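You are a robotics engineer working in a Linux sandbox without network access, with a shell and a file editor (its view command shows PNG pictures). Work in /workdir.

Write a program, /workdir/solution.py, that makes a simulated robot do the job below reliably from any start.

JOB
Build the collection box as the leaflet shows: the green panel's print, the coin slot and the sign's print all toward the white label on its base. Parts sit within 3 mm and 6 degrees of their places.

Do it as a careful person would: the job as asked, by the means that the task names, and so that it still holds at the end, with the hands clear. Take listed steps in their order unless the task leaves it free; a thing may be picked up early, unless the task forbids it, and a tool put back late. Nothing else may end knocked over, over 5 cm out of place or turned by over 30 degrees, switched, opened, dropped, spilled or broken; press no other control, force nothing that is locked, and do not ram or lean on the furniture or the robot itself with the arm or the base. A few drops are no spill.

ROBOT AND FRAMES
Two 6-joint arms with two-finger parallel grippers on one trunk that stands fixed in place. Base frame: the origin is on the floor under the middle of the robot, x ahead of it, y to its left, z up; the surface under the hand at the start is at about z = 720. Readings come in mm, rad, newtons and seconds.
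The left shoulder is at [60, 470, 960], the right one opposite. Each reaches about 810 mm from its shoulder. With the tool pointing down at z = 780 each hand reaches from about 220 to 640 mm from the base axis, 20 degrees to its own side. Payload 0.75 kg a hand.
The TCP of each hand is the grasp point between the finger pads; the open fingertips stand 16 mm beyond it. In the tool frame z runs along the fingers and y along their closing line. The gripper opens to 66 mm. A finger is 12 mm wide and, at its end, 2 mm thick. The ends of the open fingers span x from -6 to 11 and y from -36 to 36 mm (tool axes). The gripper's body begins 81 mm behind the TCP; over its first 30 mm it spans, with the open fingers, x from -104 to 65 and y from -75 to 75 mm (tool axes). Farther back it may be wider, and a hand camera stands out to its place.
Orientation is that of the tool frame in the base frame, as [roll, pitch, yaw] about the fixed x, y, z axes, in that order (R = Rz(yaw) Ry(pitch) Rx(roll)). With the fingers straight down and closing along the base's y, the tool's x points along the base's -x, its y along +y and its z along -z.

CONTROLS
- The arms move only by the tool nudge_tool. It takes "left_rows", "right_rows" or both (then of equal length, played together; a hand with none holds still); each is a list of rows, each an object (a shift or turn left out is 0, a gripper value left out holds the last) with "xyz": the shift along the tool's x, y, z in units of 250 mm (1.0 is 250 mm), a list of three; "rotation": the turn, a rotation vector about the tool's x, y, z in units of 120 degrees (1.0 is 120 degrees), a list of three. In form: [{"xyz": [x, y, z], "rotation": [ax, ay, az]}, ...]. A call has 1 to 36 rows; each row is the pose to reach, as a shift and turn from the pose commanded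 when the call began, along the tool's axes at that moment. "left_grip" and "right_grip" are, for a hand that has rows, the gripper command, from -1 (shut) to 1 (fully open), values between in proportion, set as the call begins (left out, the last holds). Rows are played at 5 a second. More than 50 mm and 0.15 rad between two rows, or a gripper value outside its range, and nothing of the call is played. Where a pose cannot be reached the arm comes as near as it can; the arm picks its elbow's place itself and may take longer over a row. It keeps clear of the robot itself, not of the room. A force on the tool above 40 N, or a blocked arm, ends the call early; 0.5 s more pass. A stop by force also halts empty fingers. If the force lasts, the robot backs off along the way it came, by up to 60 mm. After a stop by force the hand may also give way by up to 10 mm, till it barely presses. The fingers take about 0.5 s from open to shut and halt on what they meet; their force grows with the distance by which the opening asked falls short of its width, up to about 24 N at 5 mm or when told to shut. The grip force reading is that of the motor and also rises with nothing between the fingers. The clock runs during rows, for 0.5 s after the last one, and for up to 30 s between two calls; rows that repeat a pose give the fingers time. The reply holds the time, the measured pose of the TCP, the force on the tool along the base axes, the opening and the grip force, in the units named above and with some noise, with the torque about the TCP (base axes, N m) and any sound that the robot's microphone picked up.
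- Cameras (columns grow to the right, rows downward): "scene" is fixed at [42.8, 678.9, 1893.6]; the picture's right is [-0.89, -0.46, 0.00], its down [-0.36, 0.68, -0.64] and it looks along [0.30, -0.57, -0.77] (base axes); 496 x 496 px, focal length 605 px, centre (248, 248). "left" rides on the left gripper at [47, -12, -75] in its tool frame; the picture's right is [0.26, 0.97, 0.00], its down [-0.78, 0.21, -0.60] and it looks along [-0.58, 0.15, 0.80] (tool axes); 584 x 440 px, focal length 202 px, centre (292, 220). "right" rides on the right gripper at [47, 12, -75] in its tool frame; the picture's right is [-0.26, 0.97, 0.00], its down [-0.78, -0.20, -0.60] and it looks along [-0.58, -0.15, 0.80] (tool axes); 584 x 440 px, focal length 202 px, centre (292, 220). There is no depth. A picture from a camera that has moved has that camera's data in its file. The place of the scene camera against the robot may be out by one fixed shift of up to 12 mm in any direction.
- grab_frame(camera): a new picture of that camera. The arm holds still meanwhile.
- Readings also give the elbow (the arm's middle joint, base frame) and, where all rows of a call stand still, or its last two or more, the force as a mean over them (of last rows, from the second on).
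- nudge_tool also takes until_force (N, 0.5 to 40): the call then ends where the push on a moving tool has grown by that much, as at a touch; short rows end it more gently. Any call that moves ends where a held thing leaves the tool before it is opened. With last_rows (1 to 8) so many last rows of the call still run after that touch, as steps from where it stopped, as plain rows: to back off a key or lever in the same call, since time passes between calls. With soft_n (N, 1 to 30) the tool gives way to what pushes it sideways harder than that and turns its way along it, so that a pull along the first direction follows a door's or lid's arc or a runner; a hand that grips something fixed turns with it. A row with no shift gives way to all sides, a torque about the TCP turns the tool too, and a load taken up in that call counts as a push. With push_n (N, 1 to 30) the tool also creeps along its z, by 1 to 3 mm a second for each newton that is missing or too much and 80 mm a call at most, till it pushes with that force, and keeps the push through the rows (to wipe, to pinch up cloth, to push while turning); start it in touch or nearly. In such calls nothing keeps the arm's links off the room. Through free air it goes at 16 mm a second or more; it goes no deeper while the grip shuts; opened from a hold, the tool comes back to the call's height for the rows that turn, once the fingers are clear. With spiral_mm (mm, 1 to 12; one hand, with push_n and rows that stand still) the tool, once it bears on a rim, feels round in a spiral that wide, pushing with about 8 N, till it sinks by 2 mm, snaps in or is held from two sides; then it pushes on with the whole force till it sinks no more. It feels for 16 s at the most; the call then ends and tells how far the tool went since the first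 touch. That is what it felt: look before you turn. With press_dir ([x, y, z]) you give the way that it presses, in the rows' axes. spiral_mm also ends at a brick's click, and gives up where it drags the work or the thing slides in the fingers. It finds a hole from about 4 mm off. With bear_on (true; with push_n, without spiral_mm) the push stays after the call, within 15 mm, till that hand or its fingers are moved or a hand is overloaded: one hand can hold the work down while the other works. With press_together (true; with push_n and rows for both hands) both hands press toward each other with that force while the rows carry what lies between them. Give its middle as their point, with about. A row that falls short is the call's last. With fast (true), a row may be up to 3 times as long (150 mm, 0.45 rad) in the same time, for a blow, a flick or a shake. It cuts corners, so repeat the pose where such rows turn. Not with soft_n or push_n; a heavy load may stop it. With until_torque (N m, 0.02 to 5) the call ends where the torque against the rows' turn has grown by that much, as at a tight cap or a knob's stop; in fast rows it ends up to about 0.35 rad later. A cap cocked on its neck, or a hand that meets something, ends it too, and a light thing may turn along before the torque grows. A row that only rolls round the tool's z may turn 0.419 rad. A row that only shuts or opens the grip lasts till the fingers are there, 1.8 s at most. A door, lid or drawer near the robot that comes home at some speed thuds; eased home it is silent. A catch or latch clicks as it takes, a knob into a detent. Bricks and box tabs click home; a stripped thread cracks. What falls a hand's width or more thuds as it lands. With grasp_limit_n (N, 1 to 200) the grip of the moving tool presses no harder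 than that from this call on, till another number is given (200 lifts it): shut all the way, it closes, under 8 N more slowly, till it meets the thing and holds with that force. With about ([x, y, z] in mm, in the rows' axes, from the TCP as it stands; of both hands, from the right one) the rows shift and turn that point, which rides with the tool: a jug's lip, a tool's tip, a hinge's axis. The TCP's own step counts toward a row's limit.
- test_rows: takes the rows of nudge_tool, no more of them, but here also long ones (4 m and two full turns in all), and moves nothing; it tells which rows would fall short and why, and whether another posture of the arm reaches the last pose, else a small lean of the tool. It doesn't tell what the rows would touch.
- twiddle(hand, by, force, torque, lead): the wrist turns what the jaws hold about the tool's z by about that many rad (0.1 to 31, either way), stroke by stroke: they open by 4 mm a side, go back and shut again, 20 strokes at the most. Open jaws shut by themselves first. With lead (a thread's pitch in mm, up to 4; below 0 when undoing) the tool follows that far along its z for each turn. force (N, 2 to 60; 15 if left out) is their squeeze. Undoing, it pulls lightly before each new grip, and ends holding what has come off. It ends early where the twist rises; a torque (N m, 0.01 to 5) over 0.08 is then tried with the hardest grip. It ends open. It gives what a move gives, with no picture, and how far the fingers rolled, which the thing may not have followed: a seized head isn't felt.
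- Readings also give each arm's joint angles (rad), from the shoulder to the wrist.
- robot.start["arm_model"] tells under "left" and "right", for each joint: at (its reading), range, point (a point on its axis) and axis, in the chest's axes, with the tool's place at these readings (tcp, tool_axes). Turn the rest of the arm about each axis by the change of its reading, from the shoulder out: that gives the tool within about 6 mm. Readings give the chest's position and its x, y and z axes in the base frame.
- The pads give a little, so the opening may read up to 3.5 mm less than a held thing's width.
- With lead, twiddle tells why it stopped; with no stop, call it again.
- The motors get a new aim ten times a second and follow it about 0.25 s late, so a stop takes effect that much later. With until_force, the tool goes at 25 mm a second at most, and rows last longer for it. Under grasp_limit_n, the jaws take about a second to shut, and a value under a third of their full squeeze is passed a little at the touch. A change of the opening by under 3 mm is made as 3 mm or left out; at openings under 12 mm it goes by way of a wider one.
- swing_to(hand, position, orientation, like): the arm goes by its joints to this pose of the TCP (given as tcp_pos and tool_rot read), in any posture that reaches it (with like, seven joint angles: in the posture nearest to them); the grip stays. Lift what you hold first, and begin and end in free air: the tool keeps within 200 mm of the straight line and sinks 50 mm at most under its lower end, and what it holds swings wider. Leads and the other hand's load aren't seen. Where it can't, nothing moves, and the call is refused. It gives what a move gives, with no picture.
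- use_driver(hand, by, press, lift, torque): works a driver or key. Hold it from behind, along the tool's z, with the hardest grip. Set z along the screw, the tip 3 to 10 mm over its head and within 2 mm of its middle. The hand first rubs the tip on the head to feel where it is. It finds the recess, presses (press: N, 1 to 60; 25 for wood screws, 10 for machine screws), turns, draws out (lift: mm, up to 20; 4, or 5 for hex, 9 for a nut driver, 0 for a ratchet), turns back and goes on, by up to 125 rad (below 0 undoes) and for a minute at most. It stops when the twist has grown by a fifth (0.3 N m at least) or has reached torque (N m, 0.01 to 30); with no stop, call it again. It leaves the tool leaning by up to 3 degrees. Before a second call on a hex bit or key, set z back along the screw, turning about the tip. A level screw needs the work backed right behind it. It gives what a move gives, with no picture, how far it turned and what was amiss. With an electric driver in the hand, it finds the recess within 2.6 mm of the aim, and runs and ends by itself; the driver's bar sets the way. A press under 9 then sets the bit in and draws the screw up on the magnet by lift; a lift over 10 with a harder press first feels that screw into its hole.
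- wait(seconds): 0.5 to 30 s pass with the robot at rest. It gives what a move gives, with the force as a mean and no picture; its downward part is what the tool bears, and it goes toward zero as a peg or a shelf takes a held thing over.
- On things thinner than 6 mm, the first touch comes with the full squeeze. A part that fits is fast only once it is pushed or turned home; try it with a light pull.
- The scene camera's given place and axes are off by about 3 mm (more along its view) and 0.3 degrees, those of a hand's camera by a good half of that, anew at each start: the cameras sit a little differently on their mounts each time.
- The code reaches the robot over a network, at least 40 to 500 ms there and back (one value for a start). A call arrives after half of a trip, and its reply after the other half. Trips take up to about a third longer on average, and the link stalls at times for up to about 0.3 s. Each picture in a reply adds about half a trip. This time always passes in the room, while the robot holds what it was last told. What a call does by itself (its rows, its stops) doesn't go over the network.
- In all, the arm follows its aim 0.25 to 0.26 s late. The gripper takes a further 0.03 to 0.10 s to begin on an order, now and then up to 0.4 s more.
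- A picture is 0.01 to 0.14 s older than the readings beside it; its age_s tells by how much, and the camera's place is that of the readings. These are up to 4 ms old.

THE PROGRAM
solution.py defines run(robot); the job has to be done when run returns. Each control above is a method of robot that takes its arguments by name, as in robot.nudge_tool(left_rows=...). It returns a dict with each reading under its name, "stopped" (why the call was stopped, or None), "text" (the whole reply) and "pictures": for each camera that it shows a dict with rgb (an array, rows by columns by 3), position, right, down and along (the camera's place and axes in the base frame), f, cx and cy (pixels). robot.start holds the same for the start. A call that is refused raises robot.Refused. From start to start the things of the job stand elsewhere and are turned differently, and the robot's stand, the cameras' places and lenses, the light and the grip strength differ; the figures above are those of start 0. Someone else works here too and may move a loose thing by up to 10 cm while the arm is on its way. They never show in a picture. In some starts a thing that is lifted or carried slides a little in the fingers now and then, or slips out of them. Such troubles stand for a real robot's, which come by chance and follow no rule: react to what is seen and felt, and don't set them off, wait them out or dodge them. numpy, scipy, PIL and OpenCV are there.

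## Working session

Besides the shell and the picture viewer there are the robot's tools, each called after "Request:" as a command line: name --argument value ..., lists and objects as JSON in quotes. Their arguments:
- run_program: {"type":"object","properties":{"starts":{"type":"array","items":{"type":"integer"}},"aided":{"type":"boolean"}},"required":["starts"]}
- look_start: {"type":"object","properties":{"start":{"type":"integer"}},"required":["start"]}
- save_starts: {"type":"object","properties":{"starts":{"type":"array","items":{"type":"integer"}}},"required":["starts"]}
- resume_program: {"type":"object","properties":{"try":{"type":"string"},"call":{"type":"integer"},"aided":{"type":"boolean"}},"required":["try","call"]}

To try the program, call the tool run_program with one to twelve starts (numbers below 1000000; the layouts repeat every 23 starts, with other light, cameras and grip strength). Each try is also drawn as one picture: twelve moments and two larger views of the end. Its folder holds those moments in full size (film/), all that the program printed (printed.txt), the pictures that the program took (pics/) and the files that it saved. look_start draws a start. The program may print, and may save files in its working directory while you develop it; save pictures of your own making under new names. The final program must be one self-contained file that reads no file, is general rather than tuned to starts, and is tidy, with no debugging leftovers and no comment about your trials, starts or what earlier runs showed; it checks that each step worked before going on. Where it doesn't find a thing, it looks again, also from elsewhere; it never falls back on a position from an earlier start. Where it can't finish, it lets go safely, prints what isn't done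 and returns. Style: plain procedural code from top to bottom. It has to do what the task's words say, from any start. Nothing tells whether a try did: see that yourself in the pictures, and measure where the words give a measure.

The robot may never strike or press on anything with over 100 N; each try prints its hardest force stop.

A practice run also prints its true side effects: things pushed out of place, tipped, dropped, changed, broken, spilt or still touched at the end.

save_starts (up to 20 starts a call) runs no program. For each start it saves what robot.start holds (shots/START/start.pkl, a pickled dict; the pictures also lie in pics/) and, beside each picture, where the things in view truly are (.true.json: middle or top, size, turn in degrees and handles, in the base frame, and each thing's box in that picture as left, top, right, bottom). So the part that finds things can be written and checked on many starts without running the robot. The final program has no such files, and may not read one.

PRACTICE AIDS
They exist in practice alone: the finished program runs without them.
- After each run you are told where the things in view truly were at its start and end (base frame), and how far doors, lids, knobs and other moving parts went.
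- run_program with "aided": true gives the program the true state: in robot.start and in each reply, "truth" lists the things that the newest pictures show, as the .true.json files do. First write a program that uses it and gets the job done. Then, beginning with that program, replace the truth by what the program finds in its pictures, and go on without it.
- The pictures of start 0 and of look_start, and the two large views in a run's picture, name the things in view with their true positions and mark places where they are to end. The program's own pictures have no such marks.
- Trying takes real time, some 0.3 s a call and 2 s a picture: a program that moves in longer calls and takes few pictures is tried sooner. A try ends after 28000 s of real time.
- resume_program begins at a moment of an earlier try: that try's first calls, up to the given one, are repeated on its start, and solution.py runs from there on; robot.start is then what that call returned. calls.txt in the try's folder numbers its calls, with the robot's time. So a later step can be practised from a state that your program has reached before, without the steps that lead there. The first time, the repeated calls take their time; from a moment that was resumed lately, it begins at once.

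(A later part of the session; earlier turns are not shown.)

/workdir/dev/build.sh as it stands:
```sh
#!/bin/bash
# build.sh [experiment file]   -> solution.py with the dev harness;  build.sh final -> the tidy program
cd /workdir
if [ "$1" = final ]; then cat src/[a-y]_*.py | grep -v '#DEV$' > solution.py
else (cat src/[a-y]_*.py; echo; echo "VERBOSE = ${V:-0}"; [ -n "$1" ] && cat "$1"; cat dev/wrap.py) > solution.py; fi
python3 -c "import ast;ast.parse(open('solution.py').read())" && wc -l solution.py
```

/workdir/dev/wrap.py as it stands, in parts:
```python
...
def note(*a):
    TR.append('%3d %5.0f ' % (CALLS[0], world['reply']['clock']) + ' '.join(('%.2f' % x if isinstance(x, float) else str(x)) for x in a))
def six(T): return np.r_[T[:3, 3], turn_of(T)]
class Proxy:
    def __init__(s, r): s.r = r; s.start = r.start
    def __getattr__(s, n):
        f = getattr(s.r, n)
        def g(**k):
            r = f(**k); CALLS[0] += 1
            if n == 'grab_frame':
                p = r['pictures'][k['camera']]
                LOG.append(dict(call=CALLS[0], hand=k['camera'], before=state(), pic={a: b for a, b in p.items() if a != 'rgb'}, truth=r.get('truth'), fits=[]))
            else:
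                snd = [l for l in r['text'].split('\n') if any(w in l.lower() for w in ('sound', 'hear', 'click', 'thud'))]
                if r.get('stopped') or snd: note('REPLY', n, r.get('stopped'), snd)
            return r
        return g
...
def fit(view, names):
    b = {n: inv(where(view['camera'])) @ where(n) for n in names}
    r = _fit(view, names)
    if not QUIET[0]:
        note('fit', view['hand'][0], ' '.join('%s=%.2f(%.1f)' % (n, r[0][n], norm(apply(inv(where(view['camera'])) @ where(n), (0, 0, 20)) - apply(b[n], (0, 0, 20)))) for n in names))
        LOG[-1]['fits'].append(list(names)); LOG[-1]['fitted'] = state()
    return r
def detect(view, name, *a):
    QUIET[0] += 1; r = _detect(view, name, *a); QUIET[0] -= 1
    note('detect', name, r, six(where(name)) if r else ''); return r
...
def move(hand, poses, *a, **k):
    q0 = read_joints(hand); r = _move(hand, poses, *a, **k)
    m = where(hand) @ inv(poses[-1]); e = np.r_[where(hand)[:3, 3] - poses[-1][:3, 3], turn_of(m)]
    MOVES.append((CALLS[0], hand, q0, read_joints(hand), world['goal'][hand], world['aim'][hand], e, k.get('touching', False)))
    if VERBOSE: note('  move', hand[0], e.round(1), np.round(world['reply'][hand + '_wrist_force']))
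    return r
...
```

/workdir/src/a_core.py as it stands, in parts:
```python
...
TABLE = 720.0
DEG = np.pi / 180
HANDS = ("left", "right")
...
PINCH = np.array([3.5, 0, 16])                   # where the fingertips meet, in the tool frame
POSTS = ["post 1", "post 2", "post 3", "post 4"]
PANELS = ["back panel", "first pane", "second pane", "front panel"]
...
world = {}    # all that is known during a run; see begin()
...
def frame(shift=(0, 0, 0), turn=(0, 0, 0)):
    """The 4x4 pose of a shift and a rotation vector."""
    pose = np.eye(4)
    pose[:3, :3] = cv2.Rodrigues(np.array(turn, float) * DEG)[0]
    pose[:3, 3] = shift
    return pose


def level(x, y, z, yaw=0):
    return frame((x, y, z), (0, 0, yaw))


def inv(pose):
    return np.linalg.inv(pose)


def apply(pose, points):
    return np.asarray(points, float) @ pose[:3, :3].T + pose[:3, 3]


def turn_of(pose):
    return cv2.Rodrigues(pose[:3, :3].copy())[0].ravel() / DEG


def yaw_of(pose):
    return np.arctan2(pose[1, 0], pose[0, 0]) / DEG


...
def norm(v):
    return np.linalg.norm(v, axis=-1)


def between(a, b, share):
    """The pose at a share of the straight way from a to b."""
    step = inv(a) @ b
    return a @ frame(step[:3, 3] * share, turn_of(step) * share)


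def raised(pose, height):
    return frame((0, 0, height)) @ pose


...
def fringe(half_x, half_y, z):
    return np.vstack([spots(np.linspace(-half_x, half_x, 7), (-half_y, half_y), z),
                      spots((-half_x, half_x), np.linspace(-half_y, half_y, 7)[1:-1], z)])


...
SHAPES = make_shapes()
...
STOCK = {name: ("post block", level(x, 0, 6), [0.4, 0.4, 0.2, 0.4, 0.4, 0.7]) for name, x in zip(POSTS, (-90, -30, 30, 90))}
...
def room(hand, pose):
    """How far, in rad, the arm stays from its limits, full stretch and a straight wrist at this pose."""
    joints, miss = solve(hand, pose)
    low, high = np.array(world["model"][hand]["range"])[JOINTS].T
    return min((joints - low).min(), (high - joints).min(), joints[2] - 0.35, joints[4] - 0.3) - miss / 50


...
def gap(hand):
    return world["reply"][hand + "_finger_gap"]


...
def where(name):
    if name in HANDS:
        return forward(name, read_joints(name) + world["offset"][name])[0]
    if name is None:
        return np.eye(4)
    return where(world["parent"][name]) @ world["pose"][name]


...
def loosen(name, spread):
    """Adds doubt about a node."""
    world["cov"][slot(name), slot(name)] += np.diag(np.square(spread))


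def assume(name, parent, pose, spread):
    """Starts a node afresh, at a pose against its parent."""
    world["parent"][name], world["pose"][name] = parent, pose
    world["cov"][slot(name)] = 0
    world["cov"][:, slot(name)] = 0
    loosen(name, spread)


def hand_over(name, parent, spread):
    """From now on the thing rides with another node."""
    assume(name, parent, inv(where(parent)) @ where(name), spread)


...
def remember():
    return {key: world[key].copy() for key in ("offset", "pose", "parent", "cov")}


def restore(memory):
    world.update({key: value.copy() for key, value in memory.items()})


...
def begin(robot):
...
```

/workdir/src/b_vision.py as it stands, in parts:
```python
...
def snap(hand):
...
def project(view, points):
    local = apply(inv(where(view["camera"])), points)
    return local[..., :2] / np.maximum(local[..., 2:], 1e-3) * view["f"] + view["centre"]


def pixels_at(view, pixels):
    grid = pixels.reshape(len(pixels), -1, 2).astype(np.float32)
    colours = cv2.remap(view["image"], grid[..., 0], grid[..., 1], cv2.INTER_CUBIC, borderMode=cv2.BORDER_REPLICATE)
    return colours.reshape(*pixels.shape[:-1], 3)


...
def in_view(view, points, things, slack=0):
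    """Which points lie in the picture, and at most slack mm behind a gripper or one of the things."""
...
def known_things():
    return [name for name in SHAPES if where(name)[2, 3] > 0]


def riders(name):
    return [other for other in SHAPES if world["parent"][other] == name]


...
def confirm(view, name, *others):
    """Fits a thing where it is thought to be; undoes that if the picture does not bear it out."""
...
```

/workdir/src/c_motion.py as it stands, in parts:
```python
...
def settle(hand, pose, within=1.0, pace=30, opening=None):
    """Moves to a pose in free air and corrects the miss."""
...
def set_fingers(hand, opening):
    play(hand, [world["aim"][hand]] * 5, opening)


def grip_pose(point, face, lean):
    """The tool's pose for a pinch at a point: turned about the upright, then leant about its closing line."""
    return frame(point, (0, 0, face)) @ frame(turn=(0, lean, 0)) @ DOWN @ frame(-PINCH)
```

View /workdir/dev/m.png

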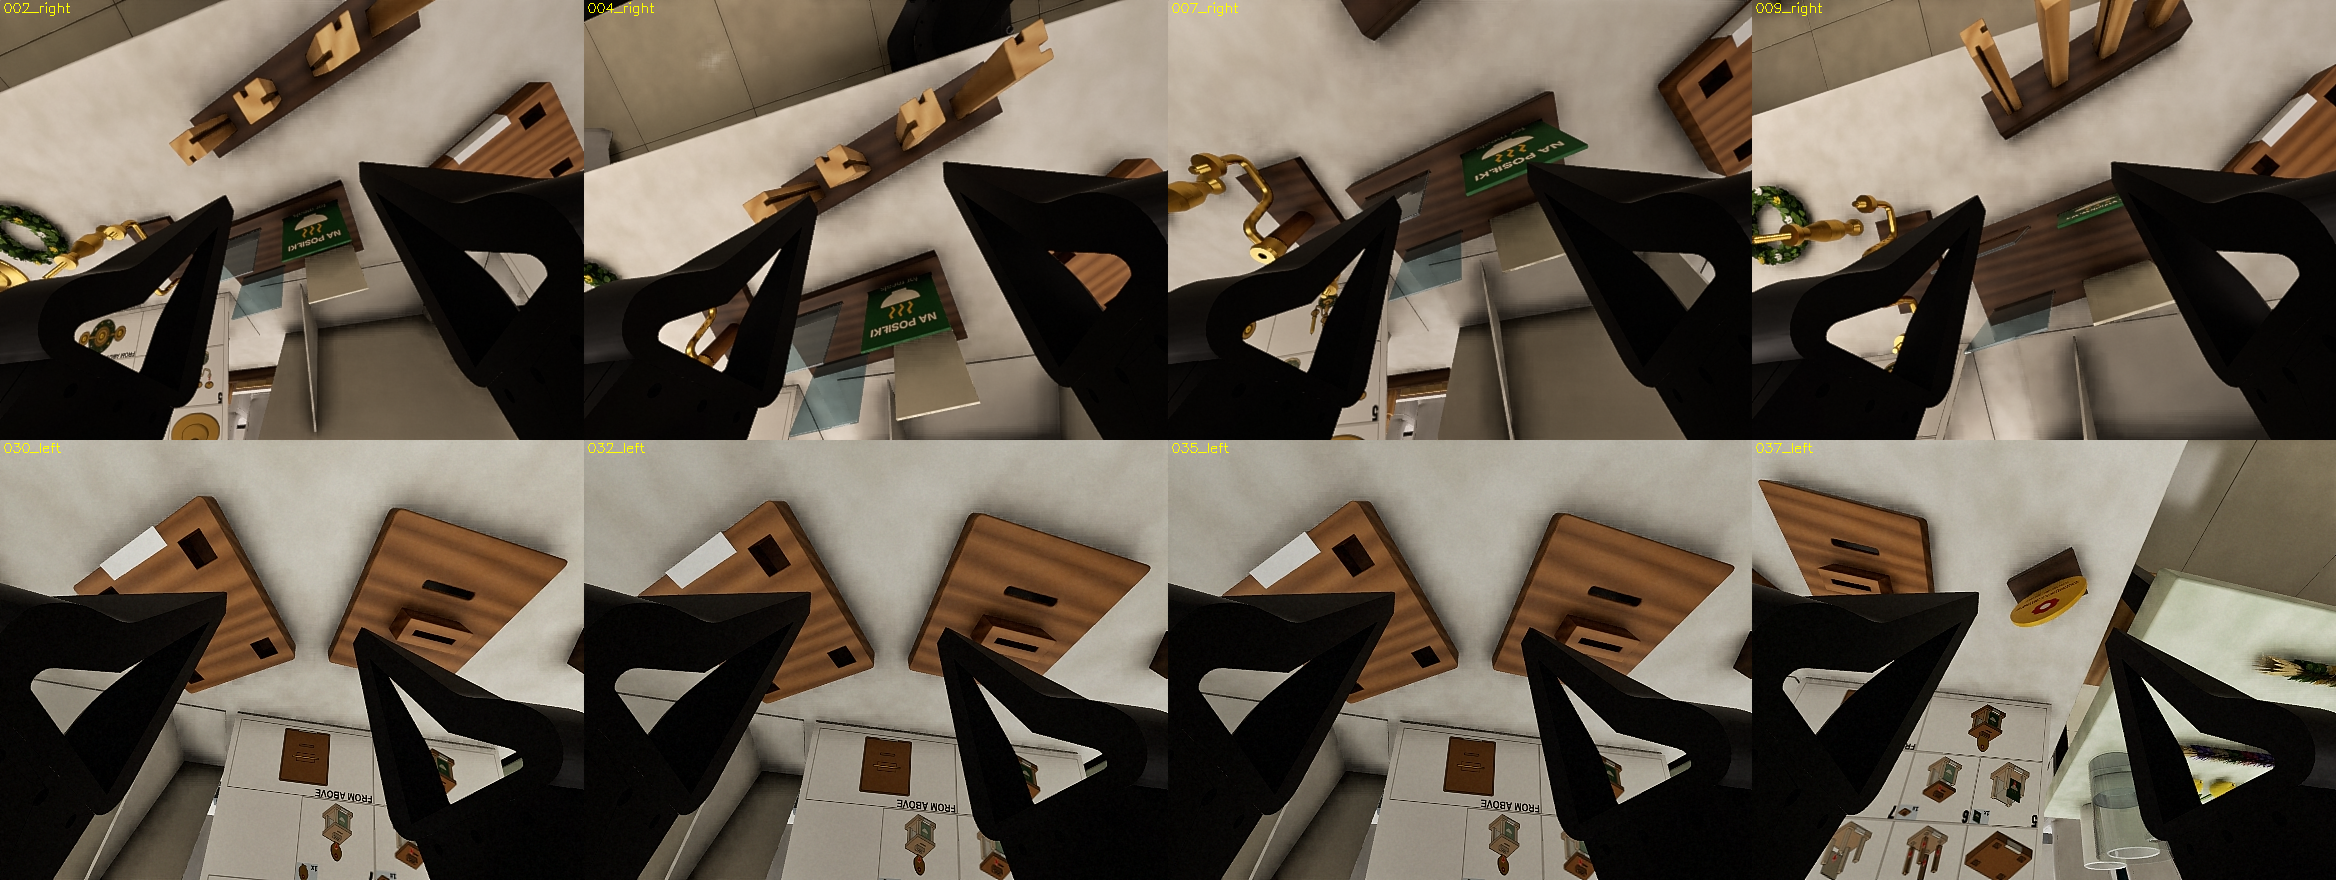

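```bash
cd /workdir && cp -r src dev/src_ctx2 && cat > src/d_job.py <<'E'


# ---------------------------------------------------------------- finding

# Where each hand looks over the table from: x, y, z of its pinch, its turn and its lean.
LOOKOUTS = {"left": [(330, 90, 1000, 0, -22), (340, 280, 1000, 0, -18), (330, 60, 1000, 0, -4), (400, 120, 980, -20, -32)],
            "right": [(330, -330, 1020, 0, -22), (330, -330, 1020, 0, -2), (330, -130, 1000, 10, -22), (400, -300, 1000, 0, -32)]}
PARKED = {"left": (330, 300, 1020), "right": (330, -330, 1020)}
NUDGED = [4, 4, 0, 0, 0, 2]    # how far a thing on the table may lie from where it was last seen


def held_by(hand):
    return next(iter(riders(hand)), None)


def clear_height():
    """The height at which the fingertips, or what they carry, pass over all the parts."""
    return 25 + max([TABLE + 124] + [apply(where(name), SHAPES[name]["edges"])[..., 2].max()
                                     for name in known_things() if world["parent"][name] not in HANDS])


def rise(hand):
    """Goes straight up, slowly at first, till the hand can pass over the parts."""
    lowest = where(held_by(hand))[2, 3] if held_by(hand) else apply(where(hand), PINCH)[2]
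    start, height = where(hand), clear_height() - lowest
    if height > 30:
        move(hand, [raised(start, 26)], 6, touching=True)
    if height > 5:
        move(hand, [raised(start, height)], 20)


def park(hand):
    rise(hand)
    move(hand, [grip_pose(PARKED[hand], 0, -10)])


def survey(hand, names):
    """Looks for things on the table from one lookout after the other; tells whether all were found."""
    for x, y, z, face, lean in LOOKOUTS[hand]:
        move(hand, [grip_pose((x, y, z), face, lean)])
        view = snap(hand)
        names = [name for name in names if not detect(view, name, (470, y), 300)]
        if "base" in known_things() and "base" not in names:
            confirm(view, "base")
        if not names:
            return True
    return False


def look(hand, *names):
    return confirm(snap(hand), *dict.fromkeys(names))


def look_over(hand, name):
    """Checks from above that a thing on the table is still in its place; if not, finds it anew."""
    loosen(name, NUDGED)
    view = snap(hand)
    if confirm(view, name):
        return True
    detect(view, name, where(name)[:2, 3], 130) or survey(hand, [name])
    return False


def read_grooves(view, name):
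    """Turns the post's frame so that its grooves lie where the picture shows them."""
    memory, tried = remember(), []
    for yaw in (0, 90, 180, 270):
        world["pose"][name] = world["pose"][name] @ level(0, 0, 0, yaw)
        tried.append((fit(view, [name, holder_of(name)])[0][name], remember()))
        restore(memory)
    restore(max(tried, key=lambda entry: entry[0])[1])


def read_print(view, name):
    """Turns the part's frame so that its front is the printed face."""
    points = apply(where(name), [(x, 0, z) for x in range(-24, 25, 2) for z in range(30, 82, 2)])
    colours = pixels_at(view, project(view, points[in_view(view, points, [])]))
    printed = np.mean(norm(np.log((colours.clip(0) + 10) / (np.median(colours, axis=0) + 10))) > 0.5)
    note("print", name, printed, len(colours))  #DEV
    if (printed > 0.05) != (apply(inv(where(name)), where(view["camera"])[:3, 3])[1] < 0):
        assume(name, holder_of(name), world["pose"][name] @ level(0, 0, 0, 180), STOCK[name][2])


def best_grip(options):
    """Of (hand, grip, lean, poses of the thing), the hand and grip that reach all poses with the least lean."""
    best, best_worth = (None, None), -np.inf
    for hand, grip, lean, poses in sorted(options, key=lambda option: abs(option[2])):
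        cost = 0.008 * abs(lean) + 0.01 * max(0, -lean - 8)
        if 0.4 - cost > best_worth:
            margin = min(room(hand, pose @ grip) for pose in poses)
            if margin > -0.05 and min(margin, 0.4) - cost > best_worth:
                best, best_worth = (hand, grip), min(margin, 0.4) - cost
    return best


# ---------------------------------------------------------------- the base

def free_place():
    """A place for the base that both arms reach, with a clear way there."""
    start = where("base")
    others = np.vstack([apply(where(name), fringe(x, y, 0)) for name, x, y in
                        (("lid", 68, 68), ("post block", 120, 25), ("panel block", 120, 65))])
    best, best_cost = None, np.inf
    for x in range(365, 440, 10):
        for y in range(-110, 40, 10):
            goal = level(x, y, TABLE, yaw_of(start))
            clear = min(abs(apply(inv(between(start, goal, share)), others)[:, :2]).max(1).min() - 72 for share in (0.3, 0.6, 1))
            cost = np.hypot(x - 365, y + 45) + 4 * max(0, 35 - clear)
            if cost < best_cost:
                best, best_cost = goal, cost
    return best


def pinch_base(hand, grip):
    """Comes down to the base, looking at it on the way, and pinches the outer wall of a socket."""
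    move(hand, [raised(where("base") @ grip, 150)], opening=28)
    if not look_over(hand, "base"):
        return False
    for height in (50, 22):
        settle(hand, where("base") @ grip @ frame((0, 0, -height)), 1.5)
        if not look(hand, "base"):
            return False
    settle(hand, where("base") @ grip @ frame((0, 0, -12)), 1.0, 6)
    move(hand, [where("base") @ grip], 4)
    set_fingers(hand, 0)
    note("gap", gap(hand))  #DEV
    return 10 < gap(hand) < 16


def draw_base_near():
    """Slides the base to where both arms reach it."""
    for _ in range(5):
        start, goal = where("base"), free_place()
        if norm(start[:2, 3] - goal[:2, 3]) < 20:
            return True
        hand, grip = best_grip([(hand, level(0, 0, 0, side) @ grip_pose((x, 65.2, 24), face, lean) @ frame((0.8, 0, 8)), lean,
                                 (raised(start, 50), start, goal)) for hand in HANDS for side in (0, 90, 180, 270)
                                for x in (-48, 48) for face in (0, 180) for lean in (0, 12, -12, 24, -24, 34, -34)])
        if hand is None:
            return False
        note("drag", hand, six(goal), six(grip))  #DEV
        if pinch_base(hand, grip):
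            hand_over("base", hand, np.ones(6))
            move(hand, [goal @ inv(world["pose"]["base"])], 12, touching=True)
            end = where("base")
            assume("base", None, level(end[0, 3], end[1, 3], TABLE, yaw_of(end)), [3, 3, 0.2, 0.05, 0.05, 3])
        move(hand, [where(hand)], opening=28)
        move(hand, [where(hand) @ frame((0, 0, -20))], 10)
        rise(hand)
        look_over(hand, "base")
        if hand == "left":
            park(hand)
    return False


# ---------------------------------------------------------------- the parts

SOCKETS = [level(-48, -48, 8, 0), level(48, -48, 8, 90), level(48, 48, 8, 180), level(-48, 48, 8, 270)]
IN_HAND = np.array([1, 1, 1, 1.5, 1.5, 0.7])    # how much a held part may have shifted between two looks
SEATED = [0.3, 0.3, 0.2, 0.2, 0.2, 1]           # how far a part that is home may lie from its place

# For each kind of part: the point of the pinch, the part's thickness there, the opening to come with,
# how deep it goes into its seat, its half sizes there, and by how many degrees it is tilted to go in.
# Its way in is a list of strokes, each a list of steps (see poised), with a look after each stroke.
KINDS = {
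    "post": dict(pinch=(-2.5, -2.5, 50), thick=20, opening=38, depth=16, half=(10, 10), tilt=(5, 5),
                 way=[[(2.5, -4, 1), (-4, -6, 1), (-2, -11, 1)], [(0, -14, 0), (0, -23, 0)]]),
    "panel": dict(pinch=(0, 0, 58), thick=3, opening=24, depth=100, half=(42.5, 1.5), tilt=(6, 6),
                  way=[[((2.2, 1.2), -4, 1)], [((2.2, -7), -5, 1)], [((-1.5, 0), -6, 1, -1.5)], [((-1.5, 0), -13, 1, -1.5)],
                       [((-1.5, 0), -14, 1, 7)], [(0, -22, 0.5)], [(0, -30, 0)], [(0, -107, 0)]]),
    "lid": dict(pinch=(0, 3.8, 25), thick=22, opening=44, depth=8, half=(58, 58), tilt=(2, 2),
                way=[[(-3, -3, 1)], [(7, -4, 1)], [(2, -7, 0)], [(0, -16, 0)]]),
    "sign": dict(pinch=(0, 0, 68), thick=4, opening=26, depth=13, half=(18, 2), tilt=(7, 6),
                 way=[[((5, 1.2), -4, 1)], [((5, -7), -6, 1)], [((-6, 0), -8, 1)], [(0, -12, 0), (0, -20, 0)]])}


def kind_of(name):
    return KINDS["post" if name in POSTS else "panel" if name in PANELS else name]


def holder_of(name):
    """The thing on the table that the part stands in, or the part itself."""
    return name if world["parent"][name] is None else holder_of(world["parent"][name])


def plan_seats():
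    """Gives each part the thing that takes it and its place there; the far sockets are filled first."""
    sockets = sorted(SOCKETS, key=lambda socket: -norm((where("base") @ socket)[:3, 3] - shoulder("right")))
    walls = [level(0, 50.5, 24), level(-50.5, 0, 24, 90), level(50.5, 0, 24, 90), level(0, -50.5, 24)]
    world["seat"] = {name: ("base", place) for name, place in zip([*POSTS, *PANELS, "lid"], [*sockets, *walls, level(0, 0, 116)])}
    world["seat"]["sign"] = ("lid", level(0, 3.8, 24))


def shoulder(hand):
    return apply(world["chest"], world["model"][hand]["point"][1])


def home(name):
    seat, place = world["seat"][name]
    return where(seat) @ place


def deviation(name):
    """The part's shift and turn from its place."""
    pose = inv(home(name)) @ where(name)
    return pose[:3, 3], turn_of(pose)


def inspect(hand, name):
    """Looks at a part in its holder, and reads which way its grooves or its print face."""
    part = where(name)
    if name in POSTS:
        poses = [where(holder_of(name)) @ grip_pose(world["pose"][name][:3, 3] + (0, 0, 150), face, 0) for face in (0, 180)]
    else:
        side = np.sign(apply(inv(part), shoulder(hand))[1])
        poses = [part @ grip_pose((0, 50 * side, 160), -90 * side, -5)]
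    move(hand, [max(poses, key=lambda pose: room(hand, pose))], opening=60)
    if not look_over(hand, holder_of(name)):
        return False
    (read_grooves if name in POSTS else read_print)(snap(hand), name)
    return True


def choose_grip(hand, name):
    """The pinch that suits both the part's holder and its seat; posts are pinched across their row."""
    kind, options = kind_of(name), []
    poses = [where(name), home(name), raised(home(name), kind["depth"] + 25), raised(where(name), clear_height() - where(name)[2, 3])]
    for face in (0, 90, 180, 270) if name in POSTS else (0, 180):
        point = np.array(kind["pinch"], float)
        if name in POSTS:
            point[1 - face // 90 % 2] = 0
        if name not in POSTS or abs((world["pose"][name] @ level(0, 0, 0, face))[0, 0]) > 0.7:
            options += [(hand, grip_pose(point, face, lean), lean, poses) for lean in (0, 8, -8, 15, -15, 22, -22, 30, -30)]
    grip = best_grip(options)[1]
    note(name, "grip", six(grip) if grip is not None else None, grip is not None and [round(float(room(hand, p @ grip)), 2) for p in poses])  #DEV
    return grip


def holds(hand, name):
    return -2.5 < gap(hand) - kind_of(name)["thick"] < 1.5


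def take(hand, name):
    """Comes down over a part, looking at it on the way, pinches it and lifts it clear."""
    kind, holder = kind_of(name), holder_of(name)
    rise(hand)
    if name in (*POSTS, "front panel", "sign") and holder != "base" and not inspect(hand, name):
        return False
    grip = choose_grip(hand, name)
    if grip is None:
        return False
    move(hand, [raised(where(name) @ grip, clear_height() - apply(where(name) @ grip, PINCH)[2])], opening=kind["opening"])
    if not look_over(hand, holder):
        return False
    for height in (SHAPES[name]["edges"][..., 2].max() - kind["pinch"][2] + 12, 8):
        settle(hand, raised(where(name) @ grip, height), 1.5, 15)
        if not look(hand, holder, name):
            return False
    settle(hand, where(name) @ grip, 1.2, 5)
    set_fingers(hand, 0)
    note("gap", gap(hand))  #DEV
    if not holds(hand, name):
        move(hand, [where(hand)], opening=kind["opening"])
        return False
    hand_over(name, hand, [1, 1, 0.5, 2, 1, 1])
    rise(hand)
    fit(snap(hand), [name])
    note("in hand", six(grip @ world["pose"][name]))  #DEV
    return True


def watch(hand, name, shift=1.0):
    """Measures the held part and the box in one picture."""
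    seat = world["seat"][name][0]
    standing = [part for part in POSTS + ["lid"] if world["parent"][part] == "base"]
    loosen(name, IN_HAND)
    loosen("base", np.array([1, 1, 0, 0, 0, 0.5]) * shift)
    for part in standing:
        assume(part, *world["seat"][part], [1, 1, 0.3, 1, 1, 1] if part in POSTS else [2, 2, 0.5, 0.3, 0.3, 1.5])
    shares = fit(snap(hand), ["base", name, *standing])[0]
    return shares[seat] > 0.5


def poised(name, lead, inset, height, tilt, swing=0):
    """The tool's pose that holds a part over its seat, tilted down toward its lead corner.

    That corner lies by inset inside the seat's corner, at a height over the seat's rim,
    and the part is swung about it so that its other end goes that far toward the lead side.
    """
    kind = kind_of(name)
    corner = np.r_[lead * kind["half"], 0]
    angles = lead * kind["tilt"] * tilt
    pose = frame(corner + (*(-lead * inset), kind["depth"] + height), (0, 0, -lead.prod() * swing / kind["half"][0] / 2 / DEG))
    return home(name) @ pose @ frame(turn=(-angles[1], angles[0], 0)) @ frame(-corner) @ inv(world["pose"][name])


def insert(hand, name):
    """One try at bringing the held part home."""
    kind = kind_of(name)
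    lead = np.sign(apply(inv(home(name)), shoulder(hand))[:2])
    inset = kind["way"][0][0][0]
    rise(hand)
    over = clear_height() - home(name)[2, 3] - kind["depth"]
    move(hand, [poised(name, lead, inset, over, 1)])
    if not look_over(hand, "base"):
        return False
    watch(hand, name)
    if over > 30:
        move(hand, [poised(name, lead, inset, 25, 1)], 15)
    settle(hand, poised(name, lead, inset, 8, 1), 1.5, 6)
    if not watch(hand, name):
        return False
    settle(hand, poised(name, lead, inset, 3, 1), 0.9, 3)
    note("hover", lead, corners(name, lead))  #DEV
    for stroke in kind["way"]:
        move(hand, [poised(name, lead, *step) for step in stroke], 2 if stroke[-1][1] > -50 else 6, touching=True)
        watch(hand, name)
        note("   stroke", stroke[-1], corners(name, lead))  #DEV
        if deviation(name)[0][2] - kind["depth"] - stroke[-1][1] > 18:
            return False
    return deviation(name)[0][2] < 2.5


def let_go(hand, name):
    """Opens the fingers, draws them clear, and checks that the part has stayed in its place."""
    seat, place = world["seat"][name]
    hand_over(name, seat, SEATED)
    move(hand, [where(hand)], opening=kind_of(name)["opening"])
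    rise(hand)
    assume(name, seat, place, [1, 1, 2, 1, 1, 1.5])
    loosen("base", [1, 1, 0, 0, 0, 0.5])
    fit(snap(hand), list(dict.fromkeys(["base", seat, name])))
    note("left", *deviation(name))  #DEV
    assume(name, seat, place, SEATED)
    return True


def install(hand, name):
    if not any(take(hand, name) for _ in range(4)):
        return False
    for _ in range(4):
        if not holds(hand, name):
            return False
        if insert(hand, name):
            return let_go(hand, name)
    return False


def run(robot):
    begin(robot)
    to_do = [*POSTS, *PANELS, "lid", "sign"]
    found = survey("left", ["base", "lid", "sign block"])
    park("left")
    if found and survey("right", ["post block", "panel block"]) and draw_base_near():
        plan_seats()
        while to_do:
            if to_do[0] == "lid":
                park("right")
            if not install("left" if to_do[0] in ("lid", "sign") else "right", to_do[0]):
                break
            to_do.pop(0)
    print("Not done: " + ", ".join(to_do) if to_do else "The collection box is built.")
    if not to_do:
        park("left")
E
python3 - <<'E'
s=open('/workdir/dev/wrap.py').read()
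s=s.replace("class Proxy:","""def corners(name, lead):
    k = kind_of(name); c = np.r_[lead * k['half'], 0]; P = inv(home(name)) @ where(name)
    a = (apply(P, c) - c) * np.r_[-lead, 1] - (0, 0, k['depth']); c2 = c * (-1, 1, 1); b = (apply(P, c2) - c2) * np.r_[-lead, 1] - (0, 0, k['depth'])
    return 'A%s B%s turn%s base%s' % (a.round(1), b.round(1), turn_of(P).round(1), six(where('base'))[[0, 1, 5]].round(1))
class Proxy:""")
s=s.replace("def __init__(s, r): s.r = r; s.start = r.start","def __init__(s, r): s.r = r; s.start = r.start; s.Refused = r.Refused")
s=s.replace("' '.join('%s=%.2f(%.1f)' % (n,","' '.join('%s=%.2f(%.1f)' % (n.replace('post ', 'p'),")
open('/workdir/dev/wrap.py','w').write(s)
E
dev/build.sh
```

```text
1101 solution.py
```

Request:
run_program --starts '[0]'

```text
start 0: the program ran to its end; ended at 816 s after 472 calls; force stops 0; side effects: alms lid is still touched; picture: runs/014_start0/film.png
truly, at the start (base frame, mm): collection box base middle [518.0, -82.0, 732.0], turned -53.0 degrees; grooved post middle [325.0, -234.0, 784.0], turned 105.0 degrees; grooved post middle [340.0, -292.0, 784.0], turned -165.0 degrees; grooved post middle [356.0, -350.0, 784.0], turned 105.0 degrees; grooved post middle [371.0, -408.0, 784.0], turned 15.0 degrees; front panel middle [511.0, -339.0, 775.0], turned -82.0 degrees; side pane middle [529.0, -462.0, 775.0], turned -82.0 degrees; back panel middle [600.0, -326.0, 775.0], turned -82.0 degrees; side pane middle [614.0, -449.0, 775.0], turned -82.0 degrees; slotted lid middle [469.0, 123.0, 738.0], turned -92.0 degrees; egg-shaped sign middle [441.0, 325.0, 776.0], turned -54.0 degrees; post block middle [348.0, -321.0, 733.0], turned -75.0 degrees; panel block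 middle [562.0, -394.0, 730.0], turned -82.0 degrees; cross arm middle [540.0, -600.0, 771.0], turned 0.0 degrees; branch stand middle [540.0, -600.0, 759.0], turned -90.0 degrees; candelabrum stem middle [470.0, -685.0, 772.0], turned -90.0 degrees
truly, at the end (base frame, mm): collection box base middle [392.0, -95.0, 732.0], turned -54.0 degrees; grooved post middle [458.0, 2.0, 744.0], turned 36.0 degrees; grooved post middle [459.0, -106.0, 786.0], turned 126.0 degrees; grooved post middle [325.0, -84.0, 786.0], turned -54.0 degrees; grooved post middle [381.0, -162.0, 786.0], turned 36.0 degrees; front panel middle [352.0, -125.0, 793.0], turned -54.0 degrees; side pane middle [326.0, 8.0, 721.0], turned 36.0 degrees; back panel middle [433.0, -66.0, 793.0], turned -54.0 degrees; side pane middle [422.0, -136.0, 793.0], turned 36.0 degrees; slotted lid middle [400.0, 115.0, 977.0], turned -20.0 degrees; egg-shaped sign middle [441.0, 325.0, 776.0], turned -54.0 degrees; post block middle [347.0, -321.0, 733.0], turned -76.0 degrees; sign block middle [443.0, 326.0, 729.0], turned -54.0 degrees; panel block middle [557.0, -395.0, 730.0], turned -83.0 degrees; collection box leaflet middle [757.0, 171.0, 853.0], turned -88.0 degrees; cross arm middle [540.0, -600.0, 771.0], turned 0.0 degrees
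Not done: lid, sign
```

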